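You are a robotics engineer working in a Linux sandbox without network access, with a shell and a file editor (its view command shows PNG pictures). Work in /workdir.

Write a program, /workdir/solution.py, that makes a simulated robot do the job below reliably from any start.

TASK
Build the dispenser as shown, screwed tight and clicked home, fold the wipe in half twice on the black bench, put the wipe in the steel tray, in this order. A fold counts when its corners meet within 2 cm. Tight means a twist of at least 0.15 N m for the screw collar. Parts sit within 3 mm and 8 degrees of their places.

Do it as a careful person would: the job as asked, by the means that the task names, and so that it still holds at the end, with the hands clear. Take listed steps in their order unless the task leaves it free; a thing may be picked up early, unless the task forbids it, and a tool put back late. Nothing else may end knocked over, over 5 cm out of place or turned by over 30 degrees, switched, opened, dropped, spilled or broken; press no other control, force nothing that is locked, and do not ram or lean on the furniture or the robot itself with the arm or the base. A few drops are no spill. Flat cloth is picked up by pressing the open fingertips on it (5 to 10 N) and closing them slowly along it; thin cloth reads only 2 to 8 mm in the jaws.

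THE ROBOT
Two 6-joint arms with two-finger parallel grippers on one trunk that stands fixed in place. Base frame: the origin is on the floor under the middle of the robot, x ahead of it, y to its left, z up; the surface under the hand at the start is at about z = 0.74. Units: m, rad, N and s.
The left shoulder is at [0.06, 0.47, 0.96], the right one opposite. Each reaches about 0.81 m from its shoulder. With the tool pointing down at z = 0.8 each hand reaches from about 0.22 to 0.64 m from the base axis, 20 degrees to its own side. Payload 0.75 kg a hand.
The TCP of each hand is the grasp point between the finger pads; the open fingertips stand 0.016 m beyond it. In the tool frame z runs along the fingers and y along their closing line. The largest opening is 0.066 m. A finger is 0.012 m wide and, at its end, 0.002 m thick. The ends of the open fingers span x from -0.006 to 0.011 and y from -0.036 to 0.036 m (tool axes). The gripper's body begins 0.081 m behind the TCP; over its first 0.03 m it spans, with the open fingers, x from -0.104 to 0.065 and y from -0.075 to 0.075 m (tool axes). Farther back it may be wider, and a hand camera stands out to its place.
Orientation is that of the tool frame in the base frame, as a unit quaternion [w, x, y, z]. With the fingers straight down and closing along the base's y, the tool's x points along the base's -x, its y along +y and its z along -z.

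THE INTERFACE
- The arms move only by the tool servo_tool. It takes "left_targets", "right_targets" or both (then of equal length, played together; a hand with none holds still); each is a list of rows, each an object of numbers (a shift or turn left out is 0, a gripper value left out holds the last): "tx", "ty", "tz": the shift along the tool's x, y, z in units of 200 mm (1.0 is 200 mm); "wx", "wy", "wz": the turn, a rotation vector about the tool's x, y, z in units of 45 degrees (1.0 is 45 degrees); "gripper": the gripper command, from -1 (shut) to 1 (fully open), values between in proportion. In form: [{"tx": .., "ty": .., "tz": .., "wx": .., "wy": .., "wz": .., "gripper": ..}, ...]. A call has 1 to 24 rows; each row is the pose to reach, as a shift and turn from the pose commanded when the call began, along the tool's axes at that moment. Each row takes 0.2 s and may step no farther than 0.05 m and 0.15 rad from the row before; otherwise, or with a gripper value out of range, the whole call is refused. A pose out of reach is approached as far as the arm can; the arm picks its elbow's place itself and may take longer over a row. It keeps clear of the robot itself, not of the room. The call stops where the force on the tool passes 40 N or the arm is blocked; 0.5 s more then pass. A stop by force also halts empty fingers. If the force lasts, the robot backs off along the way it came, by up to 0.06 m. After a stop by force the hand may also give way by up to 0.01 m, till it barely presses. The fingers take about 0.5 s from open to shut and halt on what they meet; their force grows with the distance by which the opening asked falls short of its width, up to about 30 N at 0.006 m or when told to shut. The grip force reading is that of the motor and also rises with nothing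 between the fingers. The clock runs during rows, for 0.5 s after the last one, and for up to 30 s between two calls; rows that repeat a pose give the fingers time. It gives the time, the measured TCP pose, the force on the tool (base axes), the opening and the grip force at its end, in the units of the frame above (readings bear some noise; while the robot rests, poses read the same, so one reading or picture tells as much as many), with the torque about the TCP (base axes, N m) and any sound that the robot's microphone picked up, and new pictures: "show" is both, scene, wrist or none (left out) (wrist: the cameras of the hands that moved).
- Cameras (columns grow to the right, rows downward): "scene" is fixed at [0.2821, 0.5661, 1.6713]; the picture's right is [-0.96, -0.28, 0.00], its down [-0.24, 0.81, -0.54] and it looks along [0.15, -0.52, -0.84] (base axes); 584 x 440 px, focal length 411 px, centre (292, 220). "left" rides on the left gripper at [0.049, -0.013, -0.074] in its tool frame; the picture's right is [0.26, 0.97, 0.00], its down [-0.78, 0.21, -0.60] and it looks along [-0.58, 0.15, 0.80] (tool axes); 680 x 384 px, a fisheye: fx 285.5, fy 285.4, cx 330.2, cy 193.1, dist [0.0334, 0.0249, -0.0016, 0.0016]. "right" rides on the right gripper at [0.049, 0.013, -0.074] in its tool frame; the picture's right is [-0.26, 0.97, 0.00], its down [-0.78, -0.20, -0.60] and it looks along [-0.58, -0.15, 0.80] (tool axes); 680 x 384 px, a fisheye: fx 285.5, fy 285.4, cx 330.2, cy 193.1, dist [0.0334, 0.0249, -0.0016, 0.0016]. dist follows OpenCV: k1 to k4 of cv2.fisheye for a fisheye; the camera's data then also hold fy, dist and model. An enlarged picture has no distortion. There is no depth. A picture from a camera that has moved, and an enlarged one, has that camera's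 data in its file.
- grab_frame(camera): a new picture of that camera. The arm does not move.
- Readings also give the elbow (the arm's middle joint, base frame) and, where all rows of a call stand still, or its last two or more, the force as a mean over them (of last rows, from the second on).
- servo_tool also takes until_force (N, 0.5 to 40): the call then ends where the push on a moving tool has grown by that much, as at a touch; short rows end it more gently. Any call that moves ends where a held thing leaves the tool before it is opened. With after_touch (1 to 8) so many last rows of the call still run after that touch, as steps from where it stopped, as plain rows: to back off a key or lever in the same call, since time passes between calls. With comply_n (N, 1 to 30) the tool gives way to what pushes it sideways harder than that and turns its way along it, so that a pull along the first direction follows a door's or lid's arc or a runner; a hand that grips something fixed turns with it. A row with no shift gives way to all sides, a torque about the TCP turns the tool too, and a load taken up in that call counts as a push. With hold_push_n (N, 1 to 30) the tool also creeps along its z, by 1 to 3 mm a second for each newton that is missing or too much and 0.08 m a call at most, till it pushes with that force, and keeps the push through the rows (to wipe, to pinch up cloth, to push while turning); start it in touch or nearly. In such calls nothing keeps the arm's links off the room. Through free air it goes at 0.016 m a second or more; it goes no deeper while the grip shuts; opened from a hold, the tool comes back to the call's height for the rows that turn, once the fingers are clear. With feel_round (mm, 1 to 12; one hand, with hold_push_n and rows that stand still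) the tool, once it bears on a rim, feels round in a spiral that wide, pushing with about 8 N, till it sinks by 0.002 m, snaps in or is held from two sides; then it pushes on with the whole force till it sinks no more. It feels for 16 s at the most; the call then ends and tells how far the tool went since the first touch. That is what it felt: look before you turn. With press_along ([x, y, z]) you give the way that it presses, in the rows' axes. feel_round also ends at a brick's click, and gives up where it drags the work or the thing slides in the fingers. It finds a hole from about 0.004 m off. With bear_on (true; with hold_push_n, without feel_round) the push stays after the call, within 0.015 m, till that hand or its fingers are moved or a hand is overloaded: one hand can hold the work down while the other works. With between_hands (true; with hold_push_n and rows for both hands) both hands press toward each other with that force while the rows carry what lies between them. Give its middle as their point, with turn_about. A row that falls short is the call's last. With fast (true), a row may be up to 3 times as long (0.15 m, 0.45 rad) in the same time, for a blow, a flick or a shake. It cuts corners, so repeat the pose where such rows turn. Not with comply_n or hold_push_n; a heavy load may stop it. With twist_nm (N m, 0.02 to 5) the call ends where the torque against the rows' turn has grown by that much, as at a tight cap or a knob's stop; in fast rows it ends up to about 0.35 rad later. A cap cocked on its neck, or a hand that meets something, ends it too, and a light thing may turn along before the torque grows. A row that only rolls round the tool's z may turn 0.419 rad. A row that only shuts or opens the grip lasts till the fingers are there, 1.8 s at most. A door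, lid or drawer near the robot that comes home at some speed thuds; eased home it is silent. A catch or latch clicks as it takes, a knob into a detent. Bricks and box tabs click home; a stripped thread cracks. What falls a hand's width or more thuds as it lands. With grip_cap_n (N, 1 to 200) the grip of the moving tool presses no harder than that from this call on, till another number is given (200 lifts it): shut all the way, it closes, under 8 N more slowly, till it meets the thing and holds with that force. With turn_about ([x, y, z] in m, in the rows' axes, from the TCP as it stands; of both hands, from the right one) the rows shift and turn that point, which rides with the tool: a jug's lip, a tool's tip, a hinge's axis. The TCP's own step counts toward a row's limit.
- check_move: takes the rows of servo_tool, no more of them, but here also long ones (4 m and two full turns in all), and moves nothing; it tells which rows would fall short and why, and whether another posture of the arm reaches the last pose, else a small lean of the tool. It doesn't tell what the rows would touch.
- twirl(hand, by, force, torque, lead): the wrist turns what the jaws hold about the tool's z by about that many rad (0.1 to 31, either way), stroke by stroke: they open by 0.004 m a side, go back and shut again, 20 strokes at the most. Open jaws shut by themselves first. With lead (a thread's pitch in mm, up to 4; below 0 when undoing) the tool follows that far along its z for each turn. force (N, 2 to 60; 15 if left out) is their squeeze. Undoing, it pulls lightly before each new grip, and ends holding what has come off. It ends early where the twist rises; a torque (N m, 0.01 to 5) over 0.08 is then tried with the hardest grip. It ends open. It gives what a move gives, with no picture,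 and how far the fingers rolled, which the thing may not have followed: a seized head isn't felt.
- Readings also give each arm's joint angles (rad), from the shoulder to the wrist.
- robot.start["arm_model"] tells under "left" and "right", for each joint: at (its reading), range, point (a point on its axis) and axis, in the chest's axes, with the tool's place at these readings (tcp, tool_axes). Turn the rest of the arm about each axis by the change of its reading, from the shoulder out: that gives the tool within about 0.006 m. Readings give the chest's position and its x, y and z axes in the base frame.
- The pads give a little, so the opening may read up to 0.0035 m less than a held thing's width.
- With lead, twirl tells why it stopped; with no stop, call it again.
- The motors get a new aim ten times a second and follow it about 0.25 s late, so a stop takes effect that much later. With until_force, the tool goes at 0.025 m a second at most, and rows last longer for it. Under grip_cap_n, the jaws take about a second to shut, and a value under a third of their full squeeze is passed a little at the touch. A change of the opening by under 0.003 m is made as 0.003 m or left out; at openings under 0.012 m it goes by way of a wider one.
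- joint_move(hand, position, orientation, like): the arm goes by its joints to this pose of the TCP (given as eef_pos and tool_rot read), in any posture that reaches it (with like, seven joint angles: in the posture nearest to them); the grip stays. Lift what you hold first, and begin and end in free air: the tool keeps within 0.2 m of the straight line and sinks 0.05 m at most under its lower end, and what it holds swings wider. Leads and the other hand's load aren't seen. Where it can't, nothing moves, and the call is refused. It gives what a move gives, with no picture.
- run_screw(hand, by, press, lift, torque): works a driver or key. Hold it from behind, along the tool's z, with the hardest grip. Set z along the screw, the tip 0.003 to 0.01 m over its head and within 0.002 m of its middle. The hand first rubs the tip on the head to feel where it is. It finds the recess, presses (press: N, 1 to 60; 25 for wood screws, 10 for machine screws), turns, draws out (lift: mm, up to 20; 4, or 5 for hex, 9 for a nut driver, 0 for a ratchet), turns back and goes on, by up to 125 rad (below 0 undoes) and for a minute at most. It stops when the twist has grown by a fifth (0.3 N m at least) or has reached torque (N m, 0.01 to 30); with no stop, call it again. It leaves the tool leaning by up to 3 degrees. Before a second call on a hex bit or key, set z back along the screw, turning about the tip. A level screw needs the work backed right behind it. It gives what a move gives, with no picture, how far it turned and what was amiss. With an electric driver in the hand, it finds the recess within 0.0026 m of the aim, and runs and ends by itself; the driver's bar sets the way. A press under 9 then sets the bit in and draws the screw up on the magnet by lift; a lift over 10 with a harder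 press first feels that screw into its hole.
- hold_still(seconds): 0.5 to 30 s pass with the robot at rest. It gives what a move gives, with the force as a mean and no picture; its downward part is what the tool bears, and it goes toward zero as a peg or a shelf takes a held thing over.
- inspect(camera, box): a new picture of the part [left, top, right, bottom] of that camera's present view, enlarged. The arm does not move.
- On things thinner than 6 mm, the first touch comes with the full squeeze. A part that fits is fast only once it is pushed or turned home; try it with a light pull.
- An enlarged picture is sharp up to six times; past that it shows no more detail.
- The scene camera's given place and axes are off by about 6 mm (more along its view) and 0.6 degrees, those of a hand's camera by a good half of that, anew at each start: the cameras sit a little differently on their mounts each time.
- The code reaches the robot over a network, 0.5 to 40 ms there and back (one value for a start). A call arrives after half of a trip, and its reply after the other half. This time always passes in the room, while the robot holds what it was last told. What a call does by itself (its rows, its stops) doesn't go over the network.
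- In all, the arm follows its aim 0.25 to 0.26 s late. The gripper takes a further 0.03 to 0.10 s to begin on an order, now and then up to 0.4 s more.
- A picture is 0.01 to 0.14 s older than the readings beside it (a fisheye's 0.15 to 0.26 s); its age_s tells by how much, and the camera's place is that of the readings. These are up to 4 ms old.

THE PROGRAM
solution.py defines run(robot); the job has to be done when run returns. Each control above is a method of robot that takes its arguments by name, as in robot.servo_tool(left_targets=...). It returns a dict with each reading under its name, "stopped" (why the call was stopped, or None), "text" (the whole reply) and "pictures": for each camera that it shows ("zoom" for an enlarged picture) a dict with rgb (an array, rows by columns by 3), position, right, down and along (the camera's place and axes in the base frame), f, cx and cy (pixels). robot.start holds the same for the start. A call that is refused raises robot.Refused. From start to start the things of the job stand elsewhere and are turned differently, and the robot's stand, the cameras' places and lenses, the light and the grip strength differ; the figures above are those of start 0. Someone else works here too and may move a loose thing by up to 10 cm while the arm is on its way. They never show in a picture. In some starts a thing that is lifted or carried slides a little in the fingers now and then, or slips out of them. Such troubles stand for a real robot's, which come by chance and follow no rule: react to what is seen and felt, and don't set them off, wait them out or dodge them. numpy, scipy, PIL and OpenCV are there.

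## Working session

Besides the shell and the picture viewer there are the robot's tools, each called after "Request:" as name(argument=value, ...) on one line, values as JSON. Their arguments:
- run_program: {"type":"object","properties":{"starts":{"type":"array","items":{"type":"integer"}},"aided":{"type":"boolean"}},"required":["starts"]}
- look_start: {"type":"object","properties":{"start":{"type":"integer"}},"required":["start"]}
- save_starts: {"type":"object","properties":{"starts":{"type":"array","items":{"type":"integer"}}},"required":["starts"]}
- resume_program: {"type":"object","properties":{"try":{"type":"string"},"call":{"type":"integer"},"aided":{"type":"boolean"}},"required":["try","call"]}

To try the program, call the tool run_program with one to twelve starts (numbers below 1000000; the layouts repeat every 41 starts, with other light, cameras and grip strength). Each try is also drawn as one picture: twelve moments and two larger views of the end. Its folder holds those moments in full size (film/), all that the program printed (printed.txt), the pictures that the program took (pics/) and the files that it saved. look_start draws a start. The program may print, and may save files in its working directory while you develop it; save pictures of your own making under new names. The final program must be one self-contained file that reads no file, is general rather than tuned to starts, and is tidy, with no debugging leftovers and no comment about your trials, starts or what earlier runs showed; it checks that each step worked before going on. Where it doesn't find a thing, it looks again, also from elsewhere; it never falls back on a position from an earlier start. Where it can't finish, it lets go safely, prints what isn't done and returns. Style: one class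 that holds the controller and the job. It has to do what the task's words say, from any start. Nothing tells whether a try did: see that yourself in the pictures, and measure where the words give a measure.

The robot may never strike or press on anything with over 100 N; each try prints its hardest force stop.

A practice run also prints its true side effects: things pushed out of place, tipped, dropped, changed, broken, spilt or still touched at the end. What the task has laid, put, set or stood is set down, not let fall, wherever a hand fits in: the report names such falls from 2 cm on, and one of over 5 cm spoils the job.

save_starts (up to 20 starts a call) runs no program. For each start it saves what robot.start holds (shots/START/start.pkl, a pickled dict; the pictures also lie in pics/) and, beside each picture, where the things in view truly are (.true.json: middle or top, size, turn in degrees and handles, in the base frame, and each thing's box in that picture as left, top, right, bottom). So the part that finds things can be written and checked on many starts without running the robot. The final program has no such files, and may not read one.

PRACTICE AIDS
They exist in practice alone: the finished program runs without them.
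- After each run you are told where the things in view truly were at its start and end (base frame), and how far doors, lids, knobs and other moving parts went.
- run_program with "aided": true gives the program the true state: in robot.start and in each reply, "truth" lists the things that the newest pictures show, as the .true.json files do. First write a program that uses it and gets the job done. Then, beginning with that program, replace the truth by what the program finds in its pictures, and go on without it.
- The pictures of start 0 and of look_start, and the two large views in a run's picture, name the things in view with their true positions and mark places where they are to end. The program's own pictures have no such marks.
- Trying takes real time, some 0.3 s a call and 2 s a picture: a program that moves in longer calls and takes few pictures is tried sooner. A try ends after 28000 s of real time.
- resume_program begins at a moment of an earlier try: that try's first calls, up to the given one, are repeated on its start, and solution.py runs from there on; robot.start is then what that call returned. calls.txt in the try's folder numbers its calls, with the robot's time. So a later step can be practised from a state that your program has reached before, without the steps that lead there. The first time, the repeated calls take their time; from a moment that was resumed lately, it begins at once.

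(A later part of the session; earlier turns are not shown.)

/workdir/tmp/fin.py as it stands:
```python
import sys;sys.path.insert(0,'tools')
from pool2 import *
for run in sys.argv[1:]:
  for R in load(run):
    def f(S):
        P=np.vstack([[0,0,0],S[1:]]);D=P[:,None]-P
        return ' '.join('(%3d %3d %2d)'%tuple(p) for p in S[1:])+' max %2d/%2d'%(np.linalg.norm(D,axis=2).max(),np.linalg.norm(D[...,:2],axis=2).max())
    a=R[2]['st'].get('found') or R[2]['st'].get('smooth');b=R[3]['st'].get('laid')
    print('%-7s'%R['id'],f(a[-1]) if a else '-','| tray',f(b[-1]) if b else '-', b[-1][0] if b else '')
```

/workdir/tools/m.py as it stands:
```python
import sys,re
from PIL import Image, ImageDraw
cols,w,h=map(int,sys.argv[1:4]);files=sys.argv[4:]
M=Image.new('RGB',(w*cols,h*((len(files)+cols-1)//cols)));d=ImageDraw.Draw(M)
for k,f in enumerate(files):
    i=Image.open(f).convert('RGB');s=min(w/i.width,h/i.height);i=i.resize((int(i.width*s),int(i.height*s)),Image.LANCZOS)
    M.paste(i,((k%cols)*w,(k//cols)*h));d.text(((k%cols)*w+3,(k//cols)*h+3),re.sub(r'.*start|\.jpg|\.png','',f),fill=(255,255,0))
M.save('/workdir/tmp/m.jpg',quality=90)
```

```bash
cd /workdir && python tmp/fin.py 043; grep -nE "STACK|PLAN|MISHAP|!!" runs/043_start25/log.txt | cut -c1-220
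```

```text
043/20  ( -6  -1  1) (  1  -6  5) (  5  -8  7) max 14/13 | tray ( -6   4  1) (  2   1  4) (  8  -4  8) max 17/16 [10. -7.  1.]
043/23  ( -6   8  0) (-23  45  0) (-15 -10  2) max 55/55 | tray ( -6  14  2) (-20  47  7) ( -1   3  3) max 51/51 [18.  2.  1.]
043/25  ( -3 -13  2) ( -8  -1 36) (  1  14 48) max 53/27 | tray ( -5  -7  0) (-27 -25  5) (-19 -22  7) max 37/36 [ 3. 23.  1.]
043/27  (  0  -2  1) (  2  -4  1) (  5 -13  3) max 14/13 | tray ( -1   3  3) (  1   5  4) ( 13   1  7) max 14/14 [16. -6.  1.]
043/31  ( -5 -15  4) ( -5 -17 14) (  2 -10  9) max 22/17 | tray ( -1  -8  9) (  1  -3 15) ( 11   7  9) max 19/19 [ 3. 11.  1.]
043/32  ( -1  -1  5) ( 18   0 24) ( 28  14 30) max 43/32 | tray ( -2   2  6) ( 14  -1 18) ( 18   8 27) max 33/20 [10.  2.  1.]
043/33  (  3 -11  1) ( -2  -5  9) (  0  -4  9) max 11/11 | tray (  4  -3  7) (  1   3 11) (  5   2 11) max 12/ 6 [ 24. -17.   1.]
043/34  ( -1 -10  9) ( -8  -1  6) (  0  -1  7) max 13/11 | tray ( -2  -6 10) ( -6   8  8) (  8   2  8) max 15/15 [-6. 22.  1.]
043/35  ( -1   2  2) (  8   0  7) ( 12  -7  8) max 16/15 | tray ( -3   5  2) ( 13   9  6) ( 16   4  8) max 19/19 [ 22. -18.   2.]
043/36  ( -4  -6  0) (-13 -10  5) ( -8 -13  8) max 17/16 | tray ( -3   0  2) ( -8   1  9) ( -2  -1 13) max 13/ 8 [7. 5. 1.]
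043/37  ( -6   8  1) (-10  19  2) ( -8 -12  0) max 31/31 | tray ( -4  10  3) ( -6  23  6) (  4  -5  2) max 30/29 [4. 7. 1.]
043/38  ( -2  -4  0) ( 13  -1  3) ( -4 -21  2) max 26/26 | tray ( -3   0  1) ( 13  16  3) ( -3  -4  9) max 26/25 [14. -5.  1.]
84:203 356s   !! servo_tool stopped in row 15 (left hand): the torque grew by the amount asked; the commanded pose is now the measured one
139:293 467s   !! servo_tool heard: snap
214:422 616s   !! servo_tool heard: snap
228:461 699s PLAN 1 51.2 l4.1 r1.0 ((587 165 0) (373 -49 0) (475 -152 0) (689 62 0))
294:542 866s STACK 1 laid (0 0 1) (-5 2 4) max 7
295:542 866s STACK 1 laid (0 0 1) (-3 14 0) max 14
298:554 888s STACK 1 found (0 0 1) (-5 2 4) max 7
299:554 888s STACK 1 found (0 0 1) (-3 14 0) max 14
303:554 888s PLAN 2 33.9 l12.7 r11.8 ((471 61 0) (573 -42 0) (465 -148 0) (363 -45 0))
328:586 939s   !! servo_tool stopped in row 5 (left hand): the held thing left the tool; the commanded pose is now the measured one
329:587 941s   !! servo_tool stopped in row 4 (right hand): the held thing left the tool; the commanded pose is now the measured one
352:612 993s STACK 2 laid (-2 40 1) (-3 -13 2) (-8 -1 36) (1 14 48) max 53
355:624 1014s STACK 2 found (-2 40 1) (-3 -13 2) (-8 -1 36) (1 14 48) max 53
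358:644 1044s PLAN 3 2.1 r0.6 
369:658 1067s STACK 3 held (19 18 -3) (-1 -13 1) (-21 -22 16) (-9 -11 40) max 43
372:660 1071s STACK 3 lift (-109 -164 -3) (3 -14 0) (-13 -29 14) (-7 -17 36) max 41
380:665 1081s STACK 3 down (4 24 1) (-5 -8 0) (-27 -25 6) (-19 -22 8) max 37
382:668 1084s STACK 3 laid (3 23 1) (-5 -7 0) (-27 -25 5) (-19 -22 7) max 37
```

View /workdir/runs/043_start25/film.png

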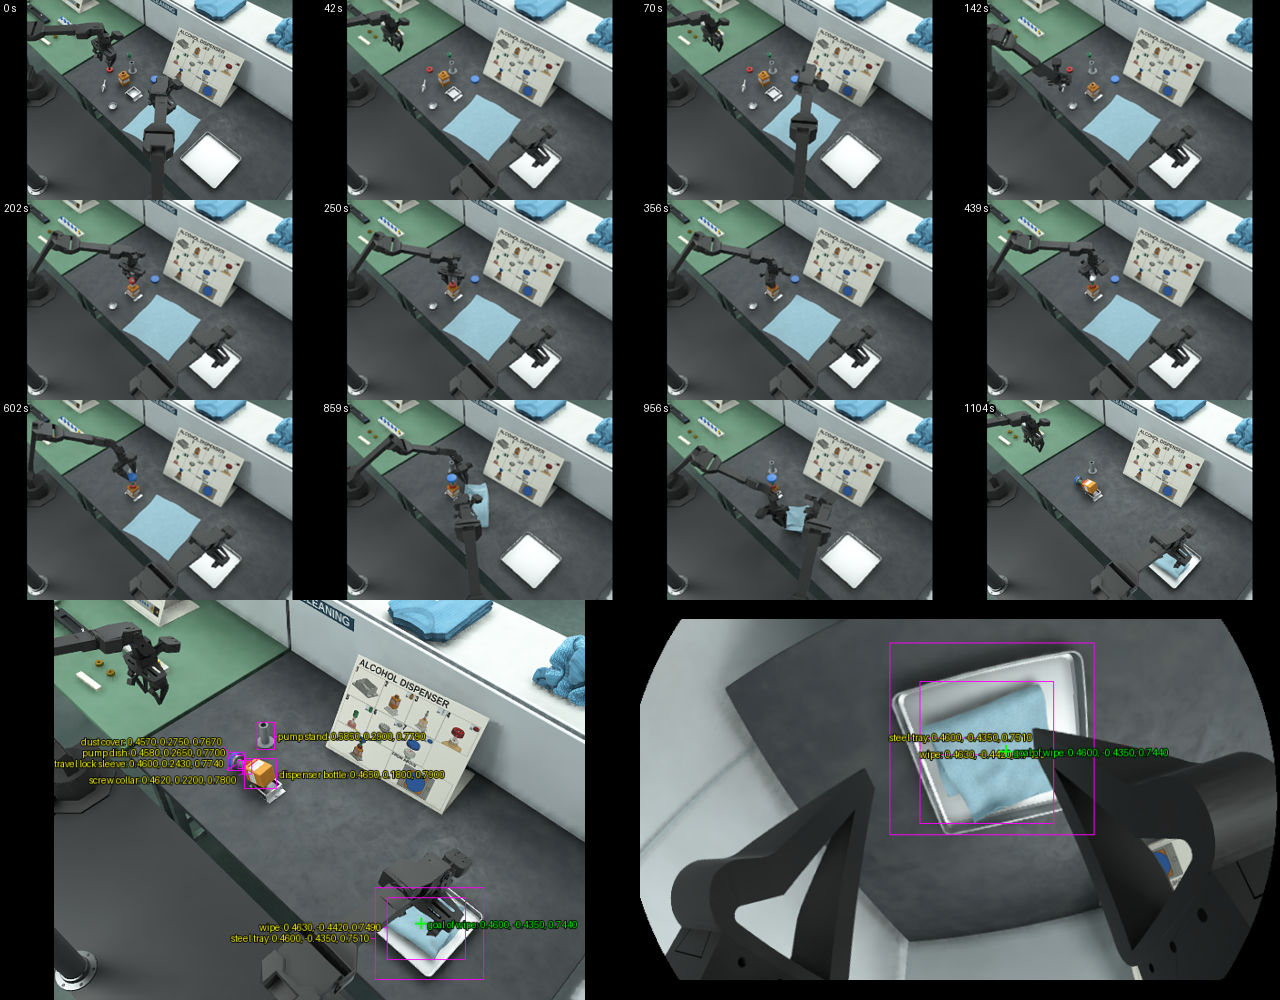

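```bash
cd /workdir && sed -n 300,356p runs/043_start25/log.txt | cut -c1-330; ls runs/043_start25/ runs/043_start25/film | head -70; ls runs/043_start25/pics | tail -32 | tr '\n' ' '
```

```text
554 888s SCENE 1 s (-3 -3) truth (-3 -2 5) (2 -4 1) bare 556 blunt 0.1 #45
554 888s SCENE 1 s (-1 0) truth (16 -2 1) (2 1 1) bare 532 blunt 2.1 #46
554 888s ALIGN [-2.9  2.9 -0.1] 7 ([-2.6  3.5 -0.3] [-2.8  2.8  0.1] [-2.1  2.4  0.7] [-2.8  3.4  0.2] [-2.6  3.   0.1] [-4.6  2.8 -1.2] [-2.4  2.7  0.1])
554 888s PLAN 2 33.9 l12.7 r11.8 ((471 61 0) (573 -42 0) (465 -148 0) (363 -45 0))
559 900s SEEN 2 l (4 -1) truth (18 -2 1) (4 1 1) bare 537 blunt 2.0 #47
559 900s stance left [ 0.374 -0.051  0.74 ] yaw -180.2715 lean 0.3500 cost 2.0079 seen [1.5 3.6 0. ]
560 902s settle [-1.1 -0.4] 2.3582
561 903s settle [1.  0.2] 3.2458
562 905s settle [-0.3  1.1] 2.4971
563 906s settle [0.8 0.2] 4.2285
564 907s settle [-0.4  0.6] 3.8763
565 908s settle [0.1 0.8] 3.5916
566 910s settle [-0.7  1.1] 4.8927
569 913s touch left [-0.5 -2.3  3.8] [-0.3 -2.3  3.9] roll 0.0087 [1.  1.1 9.7]
570 915s settle [-0.8  0.8] 7.8748
571 916s settle [ 1.5 -0.1] 5.1328
572 918s settle [-0.4  1.9] 4.6755
573 919s settle [-1.1  0.9] 4.4552
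574 920s settle [0.4 1.1] 5.1987
575 922s settle [-0.2  0.6] 4.4696
576 923s settle [ 0.3 -0.6] 4.8903
579 927s touch left [ 1.2 -1.   3.9] [ 1.2 -1.1  4.1] roll 0.0162 [  6.1 -10.4   7.8]
582 932s SEEN 2 r (-1 11) truth  bare 521 blunt 0.8 #48
582 932s stance right [ 0.446 -0.13   0.74 ] yaw 89.7285 lean 0.6500 cost 0.5254 seen [-8.1  6.9  0. ]
583 934s settle [1.2 0.2] -0.2408
585 937s touch right [1.  0.3 0.5] [1.2 0.4 0.4] roll -0.0096 [3.  2.8 7.4]
585 937s SCENE 2 s (-3 -3) truth (-3 -2 5) (2 -4 1) bare 570 blunt 0.6 #49
585 937s ALIGN [-3.1  2.9 -0.2] 8 ([-2.6  3.5 -0.3] [-2.8  2.8  0.1] [-2.1  2.4  0.7] [-2.8  3.4  0.2] [-2.6  3.   0.1] [-4.6  2.8 -1.2] [-2.4  2.7  0.1] [-5.1  2.9 -1.3])
586 939s   !! servo_tool stopped in row 5 (left hand): the held thing left the tool; the commanded pose is now the measured one
587 941s   !! servo_tool stopped in row 4 (right hand): the held thing left the tool; the commanded pose is now the measured one
590 951s anchor [-0.5 -0.2 -9.7  0.2 13.8 -0.7]
591 952s anchor [-0.3  0.2  0.1  0.5 -0.9  1.9]
591 952s WIDTHS 0.0022 0.0022
591 952s stances haul ((0 bend 4 6 yaw -169 63 43)) ((0 bend 1 8 yaw 74 43 63))
592 956s stances return ((0 bend 4 6 yaw -169 63 43) (0 bend 12 3 yaw -159 85 43)) ((0 bend 7 2 yaw 74 32 53) (1 bend 25 4 yaw 63 32 53))
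593 959s SCENE 2 s (12 28) truth (9 1 1) (7 12 1) bare 160 blunt 0.0 #50
595 960s AIM -0.0006 0
595 960s stances lay ((4 bend 53 45 yaw -116 53 53) (7 bend 19 87 yaw -31 -32 117) (11 bend 30 107 yaw -31 -53 74)) ((5 bend 47 31 yaw 4 -21 85) (9 bend 27 88 yaw -60 -53 74) (11 bend 49 88 yaw -45 -63 64))
598 972s settle [-1.2  1.5] -4.2106
599 974s settle [-1.2  1.6] -2.9631
600 975s settle [-0.6  1.4] -1.0062
600 975s settle [ 17.4 -16.2] 3.8790
601 977s settle [ 17.3 -16. ] 4.0594
602 978s settle [ 17.3 -16. ] 4.2295
603 980s settle [ 15.4 -15.6] 1.9566
604 982s settle [ 15.3 -15.5] 2.1242
605 984s settle [ 16.  -14.5] 3.3084
606 985s settle [ 14.7 -14.1] 1.9918
608 987s WIPE down ((470 63 2) (470 16 41) (468 20 47) (478 53 1)) 0.7870 0.2300 {} #52
608 987s AT 2 down l tip (31 28 22) corners (3 0 2) (36 33 41) (35 29 47) (5 12 1) w 2.2
608 987s AT 2 down r tip (32 45 15) corners  w 2.2
612 993s WIPE laid ((495 49 3) (507 44 37) (511 27 49) (502 38 1)) 0.7890 0.2500 {} #53
612 993s STACK 2 laid (-2 40 1) (-3 -13 2) (-8 -1 36) (1 14 48) max 53
623 1014s OUTLINE [0.513 0.065] [ 0.598 -0.062] [ 0.473 -0.145] [ 0.379 -0.018] [152.6 150.4 158.2 158.7] [145.  151.5 145.  151.5] True
624 1014s WIPE found ((495 49 3) (507 44 37) (511 27 49) (502 38 1)) 0.7890 0.2500 {} #55
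624 1014s STACK 2 found (-2 40 1) (-3 -13 2) (-8 -1 36) (1 14 48) max 53
635 1030s locate tray 1.8783 [ 0.462 -0.434  0.74 ]
runs/043_start25/:
calls.txt
film
film.png
log.txt
pics
printed.txt
solution.py
state_bottle.pkl
state_collar.pkl
state_cover.pkl
state_dish.pkl
state_pump.pkl
state_sleeve.pkl
state_survey.pkl
t00_bottle_done.jpg
t01_pump_done.jpg
t02_collar_done.jpg
t03_collar_screwed.jpg
t04_sleeve_done.jpg
t05_dish_caught.jpg
t06_dish_caught.jpg
t07_dish_done.jpg
t08_cover_caught.jpg
t09_cover_caught.jpg
t10_cover_caught.jpg
t11_cover_caught.jpg
t12_cover_caught.jpg
t13_cover_caught.jpg
t14_cover_caught.jpg
t15_cover_done.jpg
t16.pkl
t16_wipe.jpg
t17.pkl
t17_wipe.jpg
t18_found.jpg
t19.pkl
t19_corner.jpg
t20.pkl
t20_corner.jpg
t21.pkl
t21_corner.jpg
t22.pkl
t22_corner.jpg
t23.pkl
t23_corner.jpg
t24.pkl
t24_corner.jpg
t25.pkl
t25_corner.jpg
t26.pkl
t26_corner.jpg
t27.pkl
t27_corner.jpg
t28.pkl
t28_corner.jpg
t29.pkl
t29_corner.jpg
t30.pkl
t30_corner.jpg
t31.pkl
t31_corner.jpg
t32.pkl
t32_corner.jpg
t33.pkl
t33_corner.jpg
t34.pkl
t34_corner.jpg
t35.pkl
t35_corner.jpg
686_right.json 686_right.png 689_right.json 689_right.png 692_right.json 692_right.png 695_right.json 695_right.png 698_right.json 698_right.png 701_right.json 701_right.png 704_right.json 704_right.png 716_zoom.json 716_zoom.png 718_zoom.json 718_zoom.png 723_zoom.json 723_zoom.png 726_zoom.json 726_zoom.png 730_right.json 730_right.png 733_right.json 733_right.png 736_right.json 736_right.png 739_zoom.json 739_zoom.png 740_zoom.json 740_zoom.png 
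```

```bash
cd /workdir && cat src/06_parts.py | sed -n 55,119p; cat src/20_arm.py | sed -n 60,227p
```

```text
# The hand in its tool frame; the finger is the one on the side of +y, with the jaws shut.
FINGER = [np.vstack([block((-1, 9), (0, 2), (16,)), block((-27, 20), (6, 25), (-50,))]),
          block((-28, 28), (6, 27), (-78, -47))]
PALM = [block((-22, 22), (-78, 78), (-108, -75)), block((15, 66), (-26, 26), (-97, -68)),
        block((-117, -20), (-27, 27), (-142, -94)), block((-42, 42), (-42, 42), (-250, -85))]
JOINT = lathe((-38, 16), (-16, 38), (16, 38), (38, 16))[::4]    # a ball as thick as the arm
PAD = np.array([0.0035, 0, 0.012])       # middle of the gripping ends of the fingers
HUB = np.array([0, 0, 0.012])            # the point between them that stays put when the wrist rolls
TIP = np.array([0.004, 0, FINGERTIP])    # middle of the fingertips
FINGER_FACES, PALM_FACES = [faces(body) for body in FINGER], [faces(body) for body in PALM]
FINGER_SKIN, PALM_SKIN = [np.vstack([surface_points(body, 0.014) for body in bodies]) for bodies in (FINGER, PALM)]
ROBOT_STAND = surface_points(block((120, 185), (-620, 620), (740, 835)), 0.02)

# Where a part may be gripped: height on its axis and width there. It is fitted with the first of these grips.
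GRIPS = {'bottle': [(0.078, 0.029)], 'pump': [(0.019, 0.012), (-0.014, 0.0145), (-0.040, 0.005)],
         'collar': [(0.007, 0.040)], 'sleeve': [(0.014, 0.021)], 'dish': [(0.014, 0.046)], 'cover': [(0.007, 0.053)]}

# The dispenser from the bottom up. A part is aimed at onto, to within play, and ends seat above that one's origin. So
# far above the seat it clears the work (clear) and may catch on an edge (rim). A push fit is pressed at its floor.
STEPS = {
    'bottle': Record(onto='nest', play=0.003, seat=0.004, clear=0.0175, rim=0.0175, floor=None),
    'pump': Record(onto='bottle', play=0.006, seat=0.086, clear=0.0725, rim=0.0725, floor=None),
    'collar': Record(onto='stem', play=0.0018, seat=-0.003, clear=0.0435, rim=0.025, floor=None),
    'sleeve': Record(onto='stem', play=0.0016, seat=0.005, clear=0.0355, rim=0.0287, floor=None),
    'dish': Record(onto='stem', play=0.0015, seat=0.0337, clear=0.0068, rim=0.0068, floor=0.0135),
    'cover': Record(onto='dish', play=0.002, seat=0.0137, clear=0.0063, rim=0.0063, floor=0.0147),
}
AWKWARD = 5.0                   # a part whose grasp costs more than this is first moved to a better spot
LEAD = 0.003 / (2 * np.pi)      # how far the collar sinks for each radian
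COLLAR_HOME = -0.009            # its height over the pump's origin when it is right down
NEST_SETBACK = 0.207            # how far behind the bench's front edge the nest is bolted down
SIDE = 0.303                    # of the open wipe
HALVED = np.array([[0, 1, 0], [0, -1, 0], [1, -1, 0], [1, 1, 0]]) * [0.145, SIDE / 2, 0]
LEANS = np.array([(x, y, 0) for x in np.arange(-8, 9) * 0.15 for y in np.arange(-8, 9) * 0.15 if np.hypot(x, y) < 1.25])
TILTS = Rotation.from_rotvec(np.cross(LEANS, Z)).as_matrix()
TWISTS = np.arange(-3, 4) * 0.25
CELL = 0.005                    # of the map of the room over the bench
MAP_ORIGIN, MAP_SIZE = np.array([0.05, -0.65, BENCH]), np.array([180, 260, 70])
# Points on the hand, the room that each needs, and how far it moves along y as the jaws open.
HAND_PROBES = np.array([(*point, 0.018, 0) for body in PALM for point in surface_points(body, 0.026)]
                       + [(*point * [1, side, 1], 0.004, side / 2) for body in FINGER for point in surface_points(body, 0.02)
                          for side in (1, -1)])

# How a hand handles a corner of the wipe. Each leg of its way has stops, a speed and the number of hands that then look
# at their targets. A stop is given from the target: the fingertips' place (along the wipe's side, across toward the other
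# hand, up), how far the corner should have swivelled and turned over since it was pinched, and how much that matters.
FIRST_FOLD = Record(gap=0.13, opening=0.052, bite=0.012, give=0.011, firm=(0.001, 0.001), lean=0, skew=0.2, slack=0.018, exit=(0, 0, 0.045), legs={
    'hang': ([(-0.038, 0.016, 0.325, 0.8, 0, 1)], 0.02, 0),
    'land': ([(0.152, 0.016, 0.125, 0.8, 0, 1)], 0.044, 0),
    'back': ([(0.152, 0.016, 0.125, 0.8, 0, 1)], 0.02, 0),
    'return': ([(0.12, 0.016, 0.1, 0.6, 0, 1), (0.078, 0.016, 0.066, 0.4, 0, 1)], 0.02, 2),
    'approach': ([(0.044, 0.016, 0.043, 0.1, 0, 1), (0.022, 0.016, 0.027, 0, 0, 2)], 0.012, 2),
    'lay': ([(0.013, 0.016, 0.012, 0, 0, 2)], 0.012, 0)})
SECOND_FOLD = Record(gap=0.053, opening=OPENING, bite=0.015, give=0.008, firm=(0.00165, 0.001), lean=0.5, skew=0, slack=0.024, exit=(-0.02, -0.02, 0.04), legs={
    'haul': ([(0.251, 0.021, 0.115, 0, 1, 2)], 0.02, 0),
    'return': ([(0.226, 0.021, 0.095, 0, 1, 2), (0.18, 0.021, 0.09, 0, 1.4, 2)], 0.02, 1),
    'lay': ([(0.1, 0.023, 0.064, 0, 2.2, 2), (0.059, 0.025, 0.04, 0, 3, 2), (0.031, 0.025, 0.015, 0, 3, 2)], 0.012, 0)})
TRAY_LAYING = Record(gap=np.inf, opening=OPENING, bite=0.012, give=0.01, firm=(0.001,), lean=0, skew=0.2, slack=0.024, exit=(0, 0, 0.05), legs={
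    'lift': ([(0.19, 0.19, 0.045, 0, 0, 1)], 0.014, 0),
    'lay': ([(0.11, 0.11, 0.045, 0, 0, 1), (0.05, 0.05, 0.03, 0, 0, 1), (0.015, 0.015, 0.014, 0, 0, 2)], 0.014, 0)})
HAULS = 0.135, 0.085            # how far the halved wipe may be drawn back as its end is turned over
HEAD_ON = 15.0                  # what it costs if the arm on the open side reaches along the halved wipe, not across it
SLIDING = 15.0                  # what it costs to slide the halved wipe elsewhere
REACH = 0.76                    # no corner farther from a shoulder, over the bench, can be handled
        """The joint readings at which the tool truly has this pose."""
        return self.backward(arm, shifted(T, -arm.errors[6:9])) - arm.errors[:6]

    def strain(self, arm, T):
        """How awkward poses are for the arm: 0 is easy, 1 or more is not to be used."""
        q = self.joints(arm, T)
        bend = q[..., 2] - arm.crook
        room = np.minimum(q - arm.limits[:, 0], arm.limits[:, 1] - q)[..., [0, 1, 3, 4, 5]].min(-1)
        return np.max([(0.85 - bend) / 0.4, (bend - 2.2) / 0.35, (0.7 - q[..., 4]) / 0.52, (0.4 - room) / 0.33], 0, initial=0)

    # ------------------------------------------------------------------ motion

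    def note_readings(self, arm, reply):
        w, x, y, z = reply[arm.name + '_tool_rot']
        arm.q = self.backward(arm, pose(reply[arm.name + '_eef_pos'], Rotation.from_quat([x, y, z, w]).as_matrix()))
        arm.posture = list(reply[arm.name + '_joint angles'])
        arm.width = reply[arm.name + '_grip_width']
        arm.force = np.array(reply.get(arm.name + '_mean force', reply[arm.name + '_contact_force']))
        arm.torque = np.array(reply[arm.name + '_ft_torque'])

    def call(self, control, **arguments):
        """Use one of the robot's controls and note what it reads afterwards."""
        reply = getattr(self.robot, control)(**arguments)
        self.sounds += str(reply.get('heard') or '')
        for arm in self.arms:
            self.note_readings(arm, reply)
        return reply

    def drive(self, moves, free=True, relax=False, steady=False, **options):
        """Play joint paths of equal length, given as (arm, joint rows, openings or None).

        Each joint is aimed past its target by its dead band; with steady, the way of the whole path counts for
        that. In free air what is left over teaches the band. With relax the aim ends in the middle of the band,
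        where the joint doesn't creep.
        """
        plans, pushes = [], []
        for arm, path, openings in moves:
            way = np.vstack([arm.q, path])
            index, span = np.arange(1, len(way)), len(way) if steady else 2
            ahead = way[np.minimum(index + span, len(path))] - way[np.maximum(index - span - 1, 0)]
            push = np.clip(ahead / 0.0015, -1, 1) ** 3
            aims = way[1:] + arm.sag + arm.play * push
            plans.append((arm, np.vstack([aims, aims[-1], way[-1] + arm.sag]) if relax else aims, openings))
            pushes.append(push[-1])
        reply = self.play(plans, **options)
        for (arm, path, _), push in zip(moves, pushes):
            if free and not arm.unsure:
                miss = np.clip(path[-1] - arm.q, -0.015, 0.015) * (np.abs(push) > 0.9)
                arm.sag += miss * [0.4, 0.4, 0.4, 0.3, 0.2, 0.3]
                arm.play = np.clip(arm.play + 0.08 * miss * push, 0.001, 0.02)
        return reply

    def play(self, plans, **options):
        """Send the motors these aims, given as (arm, joint rows, openings or None); steps that are too long are split."""
        arms, aims, done = [arm for arm, _, _ in plans], np.stack([aims for _, aims, _ in plans], axis=1), 0
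        while done < len(aims):
            origins, rows = [inverse(self.forward(arm, arm.command)) for arm in arms], np.zeros((len(arms), 6))
            targets = {arm.name + '_targets': [] for arm in arms}
            for _ in range(24):
                commands, before = np.array([arm.command for arm in arms]), rows
                for share in 0.5 ** np.arange(12):
                    between = commands + share * (aims[done] - commands)
                    rows = np.array([offset(pose(), origin @ self.forward(arm, q)) for arm, origin, q in zip(arms, origins, between)])
                    if np.all(norm((rows - before).reshape(-1, 2, 3)) < (0.0495, 0.148)):
                        break
                for (arm, _, openings), arm.command, row in zip(plans, between, rows / np.repeat([0.2, np.pi / 4], 3)):
                    grip = {} if openings is None else {'gripper': self.grip_value(np.take(openings, done, mode='clip'))}
                    targets[arm.name + '_targets'].append(dict(zip(ROW_KEYS, row.tolist()), **grip))
                done += share == 1
                if done == len(aims):
                    break
            reply = self.call('servo_tool', **targets, **options)
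            for arm in arms:
                arm.rested = False
                if reply['stopped'] or 'out of reach' in reply['text']:
                    arm.command, arm.unsure = arm.q + arm.sag, True
            if reply['stopped']:
                break
        for arm in arms:
            self.check_grip(arm, reply)
        return reply

    @staticmethod
    def grip_value(opening):
        return float(np.clip(2 * opening / OPENING - 1, -1, 1))

    def anchor(self, arm):
        """In free air, give the motors an aim that is known again."""
        if arm.unsure:
            aim = arm.q + arm.sag
            T = self.forward(arm, aim)
            x, y, z, w = Rotation.from_matrix(T[:3, :3]).as_quat().tolist()
            self.call('joint_move', hand=arm.name, position=T[:3, 3].tolist(), orientation=[w, x, y, z], like=arm.posture)
            self.note('anchor', aim - arm.sag - arm.q)  # dev
            arm.command, arm.unsure, arm.rested = aim, False, False

    def line(self, arm, goal, start=None, speed=0.034, rows=None):
        """Joint rows along the straight line to a pose, easing off at the end; speed is the longest step."""
        start = self.tool(arm) if start is None else start
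        first, last = self.joints(arm, start), self.joints(arm, goal)

        def between(s):
            return pose(start[:3, 3] + s * (goal - start)[:3, 3], self.tool(arm, first + s * (last - first))[:3, :3])

        shares = np.linspace(0, 1, 13)
        poses = [between(s) for s in shares]
        effort = np.cumsum([0] + [max(norm((b - a)[:3, 3]) / speed, angle_between(a, b) / 0.105, 1e-6)
                                  for a, b in zip(poses, poses[1:])])
        steps = self.eased(rows or effort[-1]) * effort[-1]
        return np.array([self.joints(arm, between(s)) for s in np.interp(steps, effort, shares)])

    @staticmethod
    def eased(length):
        """Fractions of a way that is so many full steps long, with short first and last steps."""
        steps = np.r_[0.6, np.ones(max(0, int(np.ceil(length - 1.4)))), 0.6, 0.2]
        return np.cumsum(steps) / steps.sum()

    def move(self, arm, goal, opening=None, speed=0.034, **options):
        return self.drive([(arm, self.line(arm, goal, speed=speed), opening)], **options)

    def nudge(self, arm, point, shift):
        """Shift a point of the tool a little by three joints alone; friction keeps the others just where they are."""
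        here, joints = self.tool(arm), np.eye(6)[[1, 3, 4]]
        effect = np.array([offset(here, self.tool(arm, arm.q + 1e-3 * joint), point)[:3] for joint in joints]) * 1e3
        change = np.linalg.solve(effect @ effect.T + 4e-4 * np.eye(3), effect @ shift) @ joints
        shares = np.linspace(0, 1, int(norm(shift) / 0.003) + 2)[1:]
        return self.drive([(arm, arm.q + np.outer(shares, change), None)], free=False, relax=True, steady=True)

    @staticmethod
    def slant(arm, point):
        """The way that a point goes, for each unit of depth, when the shoulder alone lowers it."""
        lever = point - arm.shoulder
        return heading(azimuth(lever)) * lever[2] / norm(lever[:2]) - Z

    def settle(self, arm, goal, point, tolerance):
        """Bring a point of the tool, which is near its place, right there."""
        slant = self.slant(arm, apply(goal, point))
        for _ in range(7):
            miss = offset(self.tool(arm), goal, point)[:3]
            aside = miss + slant * miss[2]
            self.note('settle', aside[:2], miss[2] * 1000)  # dev
            if norm(aside) < tolerance and abs(miss[2]) < 0.0018:
                break
            if norm(aside) < 0.0035:
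                self.nudge(arm, point, miss if abs(miss[2]) > 0.0012 else aside)
            else:
                self.move(arm, goal, speed=0.015, relax=True)

    def jaws(self, arm, opening, **options):
        """Open or shut the jaws where the hand stands."""
        rows = [{'gripper': self.grip_value(opening)}] * 2
        return self.call('servo_tool', **{arm.name + '_targets': rows}, **options)

    def loading(self, arm, point, force=0.0, twist=0.0):
        """How far to aim each joint ahead for a point of the tool to bear straight down and to twist clockwise."""
        here = self.tool(arm)
        effect = np.array([offset(here, self.tool(arm, arm.q - nudge), point) for nudge in 1e-4 * np.eye(6)]) * 1e4
        return (force * effect[:, 2] + twist * effect[:, 5]) / STIFFNESS

    def press(self, arm, point, force, twist=0.0):
        """Load what the tool touches or holds."""
        shares = np.r_[np.linspace(0, 1, int(force / 3) + 2)[1:], 1]
        path = arm.q + np.outer(shares, self.loading(arm, point, force, twist))
        return self.drive([(arm, path, None)], free=False, steady=True)

    def ease(self, arm):
        """Let the arm stand without pushing."""
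        return self.drive([(arm, [arm.q], None)], free=False)
```

```bash
cd /workdir && d=runs/043_start25; sed -n 594,626p $d/calls.txt | cut -c1-260; ls $d | grep -E "t(4[7-9]|5[0-9]).*jpg"; ls $d/film; python tools/m.py 4 400 400 $d/t47*.jpg $d/t48*.jpg $d/t50*.jpg $d/t51*.jpg $d/t52*.jpg $d/t53*.jpg $d/t54*.jpg $d/t55*.jpg; ls $d/pics | grep png | tail -36 | tr '\n' ' '
```

```text
594 951.4 s joint_move
595 952.1 s joint_move
596 955.8 s servo_tool
597 958.6 s servo_tool
598 958.6 s inspect
599 959.8 s hold_still
600 959.8 s grab_frame
601 965.5 s servo_tool
602 970.8 s servo_tool
603 972.2 s servo_tool
604 973.5 s servo_tool
605 974.9 s servo_tool
606 976.6 s servo_tool
607 978.3 s servo_tool
608 980.0 s servo_tool
609 981.7 s servo_tool
610 983.5 s servo_tool
611 985.2 s servo_tool
612 986.7 s servo_tool
613 986.7 s inspect
614 989.1 s servo_tool
615 991.0 s servo_tool
616 993.0 s servo_tool
617 993.0 s inspect
618 997.1 s servo_tool
619 1001.7 s servo_tool
620 1001.7 s inspect
621 1005.9 s servo_tool
622 1006.9 s hold_still
623 1006.9 s grab_frame
624 1009.4 s servo_tool
625 1010.4 s hold_still
626 1010.4 s grab_frame
t47_corner.jpg
t48_corner.jpg
t49_corner.jpg
t50_corner.jpg
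t51_corner.jpg
t52_down.jpg
t53_laid.jpg
t54_wipe.jpg
t55_found.jpg
t56_wipe.jpg
t57_corner.jpg
t58_held.jpg
t59_lift.jpg
00_0s.png
01_42s.png
02_70s.png
03_142s.png
04_202s.png
05_250s.png
06_356s.png
07_439s.png
08_602s.png
09_859s.png
10_956s.png
11_1104s.png
574_right.png 588_zoom.png 592_zoom.png 595_zoom.png 598_right.png 601_right.png 604_right.png 605_zoom.png 610_left.png 634_right.png 638_zoom.png 648_zoom.png 650_left.png 663_zoom.png 667_zoom.png 670_zoom.png 674_right.png 677_right.png 680_right.png 681_zoom.png 686_right.png 689_right.png 692_right.png 695_right.png 698_right.png 701_right.png 704_right.png 716_zoom.png 718_zoom.png 723_zoom.png 726_zoom.png 730_right.png 733_right.png 736_right.png 739_zoom.png 740_zoom.png 
```

View /workdir/tmp/m.jpg

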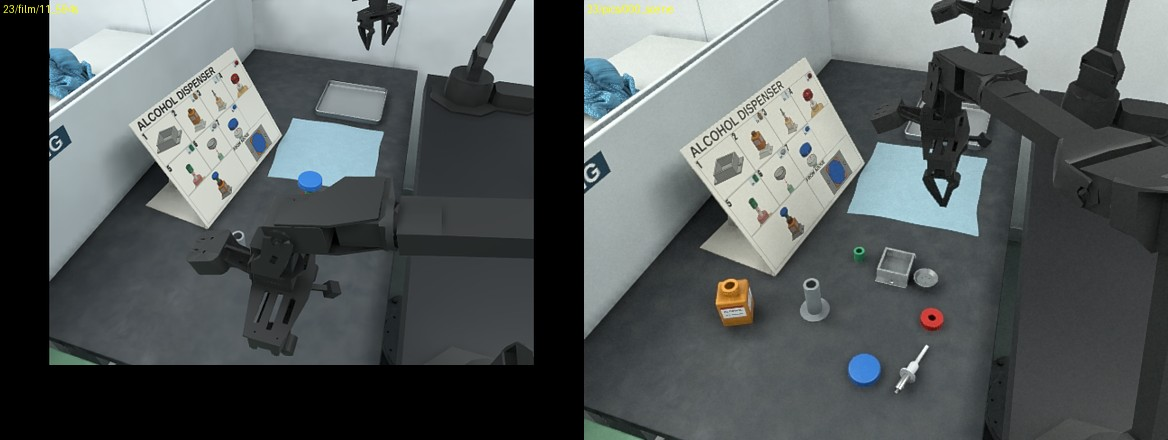

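```bash
cd /workdir && for s in 23 32 37 38; do echo "== $s"; awk '/PLAN 1/{p=1} p' runs/043_start$s/log.txt | grep -E "STACK|PLAN|MISHAP|!!|AIM|AT 2|WIDTHS|smooth|SCENE 2|SEEN 2|stances lay" | grep -v "STACK 1 found" | cut -c1-250 | cut -d' ' -f3-; done
```

```text
== 23
PLAN 1 436.6 l3.9 r1.6 ((256 -159 0) (548 -237 0) (586 -97 0) (293 -19 0))
WIDTHS 0.0017 0.0017
stances lay ((1 bend 31 5 yaw 29 -47 -3)) ((0 bend 2 8 yaw -61 4 -14))
STACK 1 laid (0 0 1) (13 -2 9) max 16
STACK 1 laid (0 0 1) (13 12 5) max 18
PLAN 9 431.1 r0.2 r0.2 r0.2 r0.2 r0.2 r0.2 ((346 -369 0) (498 -107 0) (372 -34 0) (221 -297 0))
STACK 9 slid (0 0 1) (12 -2 5) max 13
STACK 9 slid (0 0 1) (13 11 5) max 18
STACK 9 found (0 0 1) (12 -2 5) max 13
STACK 9 found (0 0 1) (13 11 5) max 18
PLAN 9 410.2 r0.2 r0.2 ((346 -369 0) (498 -107 0) (372 -34 0) (221 -297 0))
STACK 9 slid (0 0 1) (11 -3 5) max 12
STACK 9 slid (0 0 1) (13 11 5) max 18
STACK 9 found (0 0 1) (11 -3 5) max 12
STACK 9 found (0 0 1) (13 11 5) max 18
PLAN 9 446.5 r0.2 r0.2 r0.2 r0.2 r0.3 ((290 -178 0) (593 -178 0) (593 -33 0) (290 -33 0))
STACK 9 slid (0 0 1) (11 -3 5) max 13
STACK 9 slid (0 0 1) (12 8 5) max 16
STACK 9 found (0 0 1) (11 -3 5) max 13
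STACK 9 found (0 0 1) (12 8 5) max 16
PLAN 9 426.5 r0.2 r0.2 r0.2 r0.2 r0.2 ((346 -369 0) (498 -107 0) (372 -34 0) (221 -297 0))
STACK 9 slid (0 0 1) (11 -3 5) max 13
STACK 9 slid (0 0 1) (12 10 5) max 17
STACK 9 found (0 0 1) (11 -3 5) max 13
STACK 9 found (0 0 1) (12 10 5) max 17
PLAN 2 727.9 r312.7 l364.1 ((412 -256 0) (290 -178 0) (371 -50 0) (493 -128 0))
SEEN 2 r (-1 2) truth (11 14 6) (1 1 1) bare 526 blunt 1.3 #54
SEEN 2 l (-5 -7) truth  bare 348 blunt 2.6 #55
WIDTHS 0.0017 0.0017
SCENE 2 s (41 -77) truth (2 -3 5) (8 -15 1) bare 277 blunt 0.7 #57
SEEN 2 r (1 -14) truth (2 -3 5) (8 -15 1) bare 624 blunt 8.3 #58
AIM -0.0021 -0.0144
stances lay ((3 bend 46 23 yaw 62 97 72) (6 bend 71 62 yaw 98 90 85) (7 bend 84 64 yaw 90 92 51)) ((5 bend 63 23 yaw -125 23 73) (12 bend 45 114 yaw -213 -45 42) (11 bend 3 109 yaw -242 -30 69))
AT 2 down r tip (31 26 18) corners (15 5 2) (-1 43 2) (18 21 41) (20 -6 1) w 1.7
AT 2 down l tip (30 25 20) corners  w 2.0
STACK 2 laid (20 -7 1) (-5 10 0) (-21 48 0) (-3 4 36) max 60
smooth right 0.4084 [174.6 -97.5  -0. ]
WIPE smooth ((430 -246 1) (389 -244 1) (441 -263 5) (441 -246 1)) 0.7680 0.2900 {} #61
STACK 2 smooth (23 -6 1) (-5 10 0) (-24 46 0) (-15 -8 4) max 56
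SEEN 2 r (9 -15) truth (18 3 1) (0 40 1) (8 -15 5) (23 -6 1) bare 528 blunt 0.1 #62
STACK 2 found (22 -4 1) (-6 8 0) (-23 45 0) (-15 -10 2) max 55
PLAN 3 11.5 r0.6 
WIDTHS 0.0024
STACK 3 held (29 6 -3) (-7 9 1) (-25 48 0) (-8 -7 3) max 57
STACK 3 lift (-122 -155 -3) (-9 11 0) (-22 50 0) (-16 1 1) max 55
stances lay ((0 bend 2 4 yaw 56 -3 -15) (0 bend 2 4 yaw 56 -3 -15) (0 bend 6 3 yaw 56 -17 -12))
STACK 3 down (21 1 1) (-7 15 2) (-23 48 2) (-2 5 3) max 54
STACK 3 laid (18 2 1) (-6 14 2) (-20 47 7) (-1 3 3) max 51
== 32
PLAN 1 55.3 l4.0 r1.0 ((602 171 0) (388 -43 0) (491 -145 0) (705 69 0))
WIDTHS 0.0020 0.0017
stances lay ((1 bend 15 9 yaw -105 32 32)) ((0 bend 4 4 yaw 0 0 0))
STACK 1 laid (0 0 1) (-2 6 8) max 10
STACK 1 laid (0 0 1) (8 7 3) max 11
PLAN 2 35.2 l11.8 r12.9 ((476 72 0) (584 -25 0) (482 -137 0) (375 -40 0))
SEEN 2 l (3 -1) truth (9 9 4) (1 1 1) bare 520 blunt 1.2 #28
SEEN 2 r (-3 -1) truth  bare 523 blunt 2.4 #29
SCENE 2 s (-7 1) truth (-1 6 9) (1 1 1) bare 547 blunt 2.5 #30
  !! servo_tool stopped in row 11 (left hand): the held thing left the tool; the commanded pose is now the measured one
WIDTHS 0.0020 0.0017
SCENE 2 s (-1 1) truth (-1 3 8) (-1 3 1) bare 337 blunt 0.7 #31
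AIM -0.0018 0
stances lay ((3 bend 55 28 yaw -126 46 61) (7 bend 19 82 yaw -28 -37 108) (10 bend 32 100 yaw -28 -60 67)) ((6 bend 63 38 yaw 16 -24 62) (10 bend 29 89 yaw -57 -57 71) (12 bend 38 95 yaw -57 -77 49))
AT 2 down l tip (32 27 20) corners (2 4 3) (37 28 27) (40 24 33) (3 4 1) w 2.0
AT 2 down r tip (31 28 15) corners  w 1.7
STACK 2 laid (2 9 1) (-1 -1 5) (18 0 24) (28 14 30) max 43
STACK 2 found (2 9 1) (-1 -1 5) (18 0 24) (28 14 30) max 43
PLAN 3 2.7 r0.8 
WIDTHS 0.0017
STACK 3 held (18 11 -3) (-2 -2 5) (16 0 24) (26 10 26) max 38
STACK 3 lift (-79 -187 -3) (-1 -3 5) (14 8 24) (17 19 25) max 36
stances lay ((0 bend 1 5 yaw -124 20 27) (0 bend 1 5 yaw -124 20 27) (0 bend 8 2 yaw -124 3 15))
STACK 3 down (10 3 1) (-2 2 6) (14 -1 18) (16 8 26) max 31
STACK 3 laid (10 2 1) (-2 2 6) (14 -1 18) (18 8 27) max 33
== 37
PLAN 1 31.3 l1.6 r0.9 ((523 193 0) (309 -22 0) (411 -124 0) (625 90 0))
WIDTHS 0.0017 0.0017
stances lay ((0 bend 16 4 yaw -91 21 0)) ((0 bend 4 4 yaw -1 0 0))
STACK 1 laid (0 0 1) (9 1 2) max 9
STACK 1 laid (0 0 1) (13 11 1) max 17
PLAN 2 24.5 l7.0 r11.2 ((427 83 0) (523 -25 0) (411 -126 0) (314 -18 0))
SEEN 2 l (-2 -1) truth (10 16 2) (0 2 1) bare 521 blunt 0.4 #72
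SEEN 2 r (-4 -5) truth  bare 125 blunt 1.8 #73
SCENE 2 s (-7 6) truth (13 6 3) (5 5 1) bare 544 blunt 3.4 #74
WIDTHS 0.0015 0.0021
SEEN 2 l (-1 6) truth (3 26 4) (-3 14 5) bare 582 blunt 6.0 #75
WIDTHS 0.0019
SCENE 2 s (-1 5) truth (4 18 2) (8 9 1) bare 568 blunt 4.1 #76
AIM -0.0029 0.0050
stances lay ((1 bend 31 26 yaw 46 91 60) (5 bend 67 60 yaw 75 70 59) (6 bend 73 66 yaw 75 60 47)) ((4 bend 48 29 yaw 12 6 85) (8 bend 41 90 yaw -48 -26 76) (10 bend 47 101 yaw -48 -28 55))
AT 2 down l tip (31 27 24) corners (3 17 1) (0 29 2) (30 27 36) (8 9 1) w 1.7
AT 2 down r tip (32 26 16) corners  w 1.9
STACK 2 laid (8 10 1) (-6 8 1) (-9 20 3) (-1 -14 8) max 35
smooth left 0.5256 [ 162.8 -189.8   -0. ]
WIPE smooth ((432 67 2) (443 61 3) (422 82 1) (423 69 1)) 0.7700 0.2800 {} #79
STACK 2 smooth (14 4 1) (-6 7 1) (-10 19 2) (-8 -11 0) max 30
SEEN 2 l (6 -9) truth (8 11 2) (4 23 3) (6 -7 1) (14 4 1) bare 525 blunt 0.3 #80
STACK 2 found (15 3 1) (-6 8 1) (-10 19 2) (-8 -12 0) max 31
PLAN 3 1.9 r0.6 
WIDTHS 0.0017
STACK 3 held (13 10 -3) (-6 8 1) (-11 19 2) (-7 -11 0) max 31
STACK 3 lift (-187 -66 -3) (-1 9 1) (3 21 2) (-11 -7 0) max 32
stances lay ((0 bend 4 2 yaw -56 15 3) (0 bend 4 2 yaw -56 15 3) (0 bend 4 2 yaw -56 15 3))
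STACK 3 down (5 7 1) (-4 10 2) (-6 22 6) (4 -6 2) max 31
STACK 3 laid (4 7 1) (-4 10 3) (-6 23 6) (4 -5 2) max 30
== 38
PLAN 1 29.1 l3.4 r1.1 ((567 130 0) (304 -21 0) (377 -147 0) (639 5 0))
WIDTHS 0.0017 0.0022
stances lay ((1 bend 23 5 yaw -106 33 2)) ((0 bend 3 5 yaw -16 -20 -5))
STACK 1 laid (0 0 1) (3 5 4) max 7
STACK 1 laid (0 0 1) (1 9 1) max 9
PLAN 2 25.0 l7.0 r11.2 ((445 61 0) (507 -70 0) (371 -135 0) (308 -5 0))
SEEN 2 l (4 2) truth (10 0 2) (1 0 1) bare 526 blunt 1.1 #38
SEEN 2 r (-4 -1) truth  bare 459 blunt 3.5 #39
SCENE 2 s (-2 1) truth (7 8 5) (4 3 1) bare 545 blunt 2.7 #40
WIDTHS 0.0032 0.0024
SCENE 2 s (-3 3) truth (0 16 4) (-2 11 1) bare 581 blunt 5.9 #41
AIM 0.0026 0.0033
stances lay ((1 bend 31 19 yaw 30 85 76) (5 bend 64 61 yaw 64 65 69) (6 bend 68 72 yaw 71 45 62)) ((3 bend 36 24 yaw -1 36 100) (7 bend 53 78 yaw -43 9 87) (8 bend 51 85 yaw -50 -4 81))
AT 2 down l tip (31 27 18) corners (6 11 1) (39 26 29) (33 25 32) (6 14 1) w 3.4
AT 2 down r tip (35 35 19) corners  w 2.5
STACK 2 laid (1 39 1) (-1 -3 0) (23 -12 19) (7 -10 36) max 38
smooth left 0.5468 [ 105.2 -226.8   -0. ]
WIPE smooth ((458 26 1) (446 17 5) (454 43 8) (458 23 1)) 0.7650 0.2800 {} #44
STACK 2 smooth (6 34 1) (-1 -3 0) (13 0 4) (-5 -20 7) max 27
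SEEN 2 l (-4 16) truth (4 32 1) (19 35 5) (1 15 8) (6 34 1) bare 544 blunt 2.2 #45
STACK 2 found (5 36 1) (-2 -4 0) (13 -1 3) (-4 -21 2) max 27
PLAN 3 1.1 r0.6 
WIDTHS 0.0026
STACK 3 held (15 17 -3) (-1 -3 0) (12 3 4) (-1 -20 4) max 26
STACK 3 lift (-43 -184 -3) (1 -3 2) (2 20 4) (11 -3 7) max 24
stances lay ((0 bend 2 4 yaw 56 -3 -15) (0 bend 2 4 yaw 56 -3 -15) (0 bend 2 4 yaw 56 -3 -15))
STACK 3 down (17 -3 1) (-4 2 0) (12 17 3) (-4 -4 9) max 26
STACK 3 laid (14 -5 1) (-3 0 1) (13 16 3) (-3 -4 9) max 26
```

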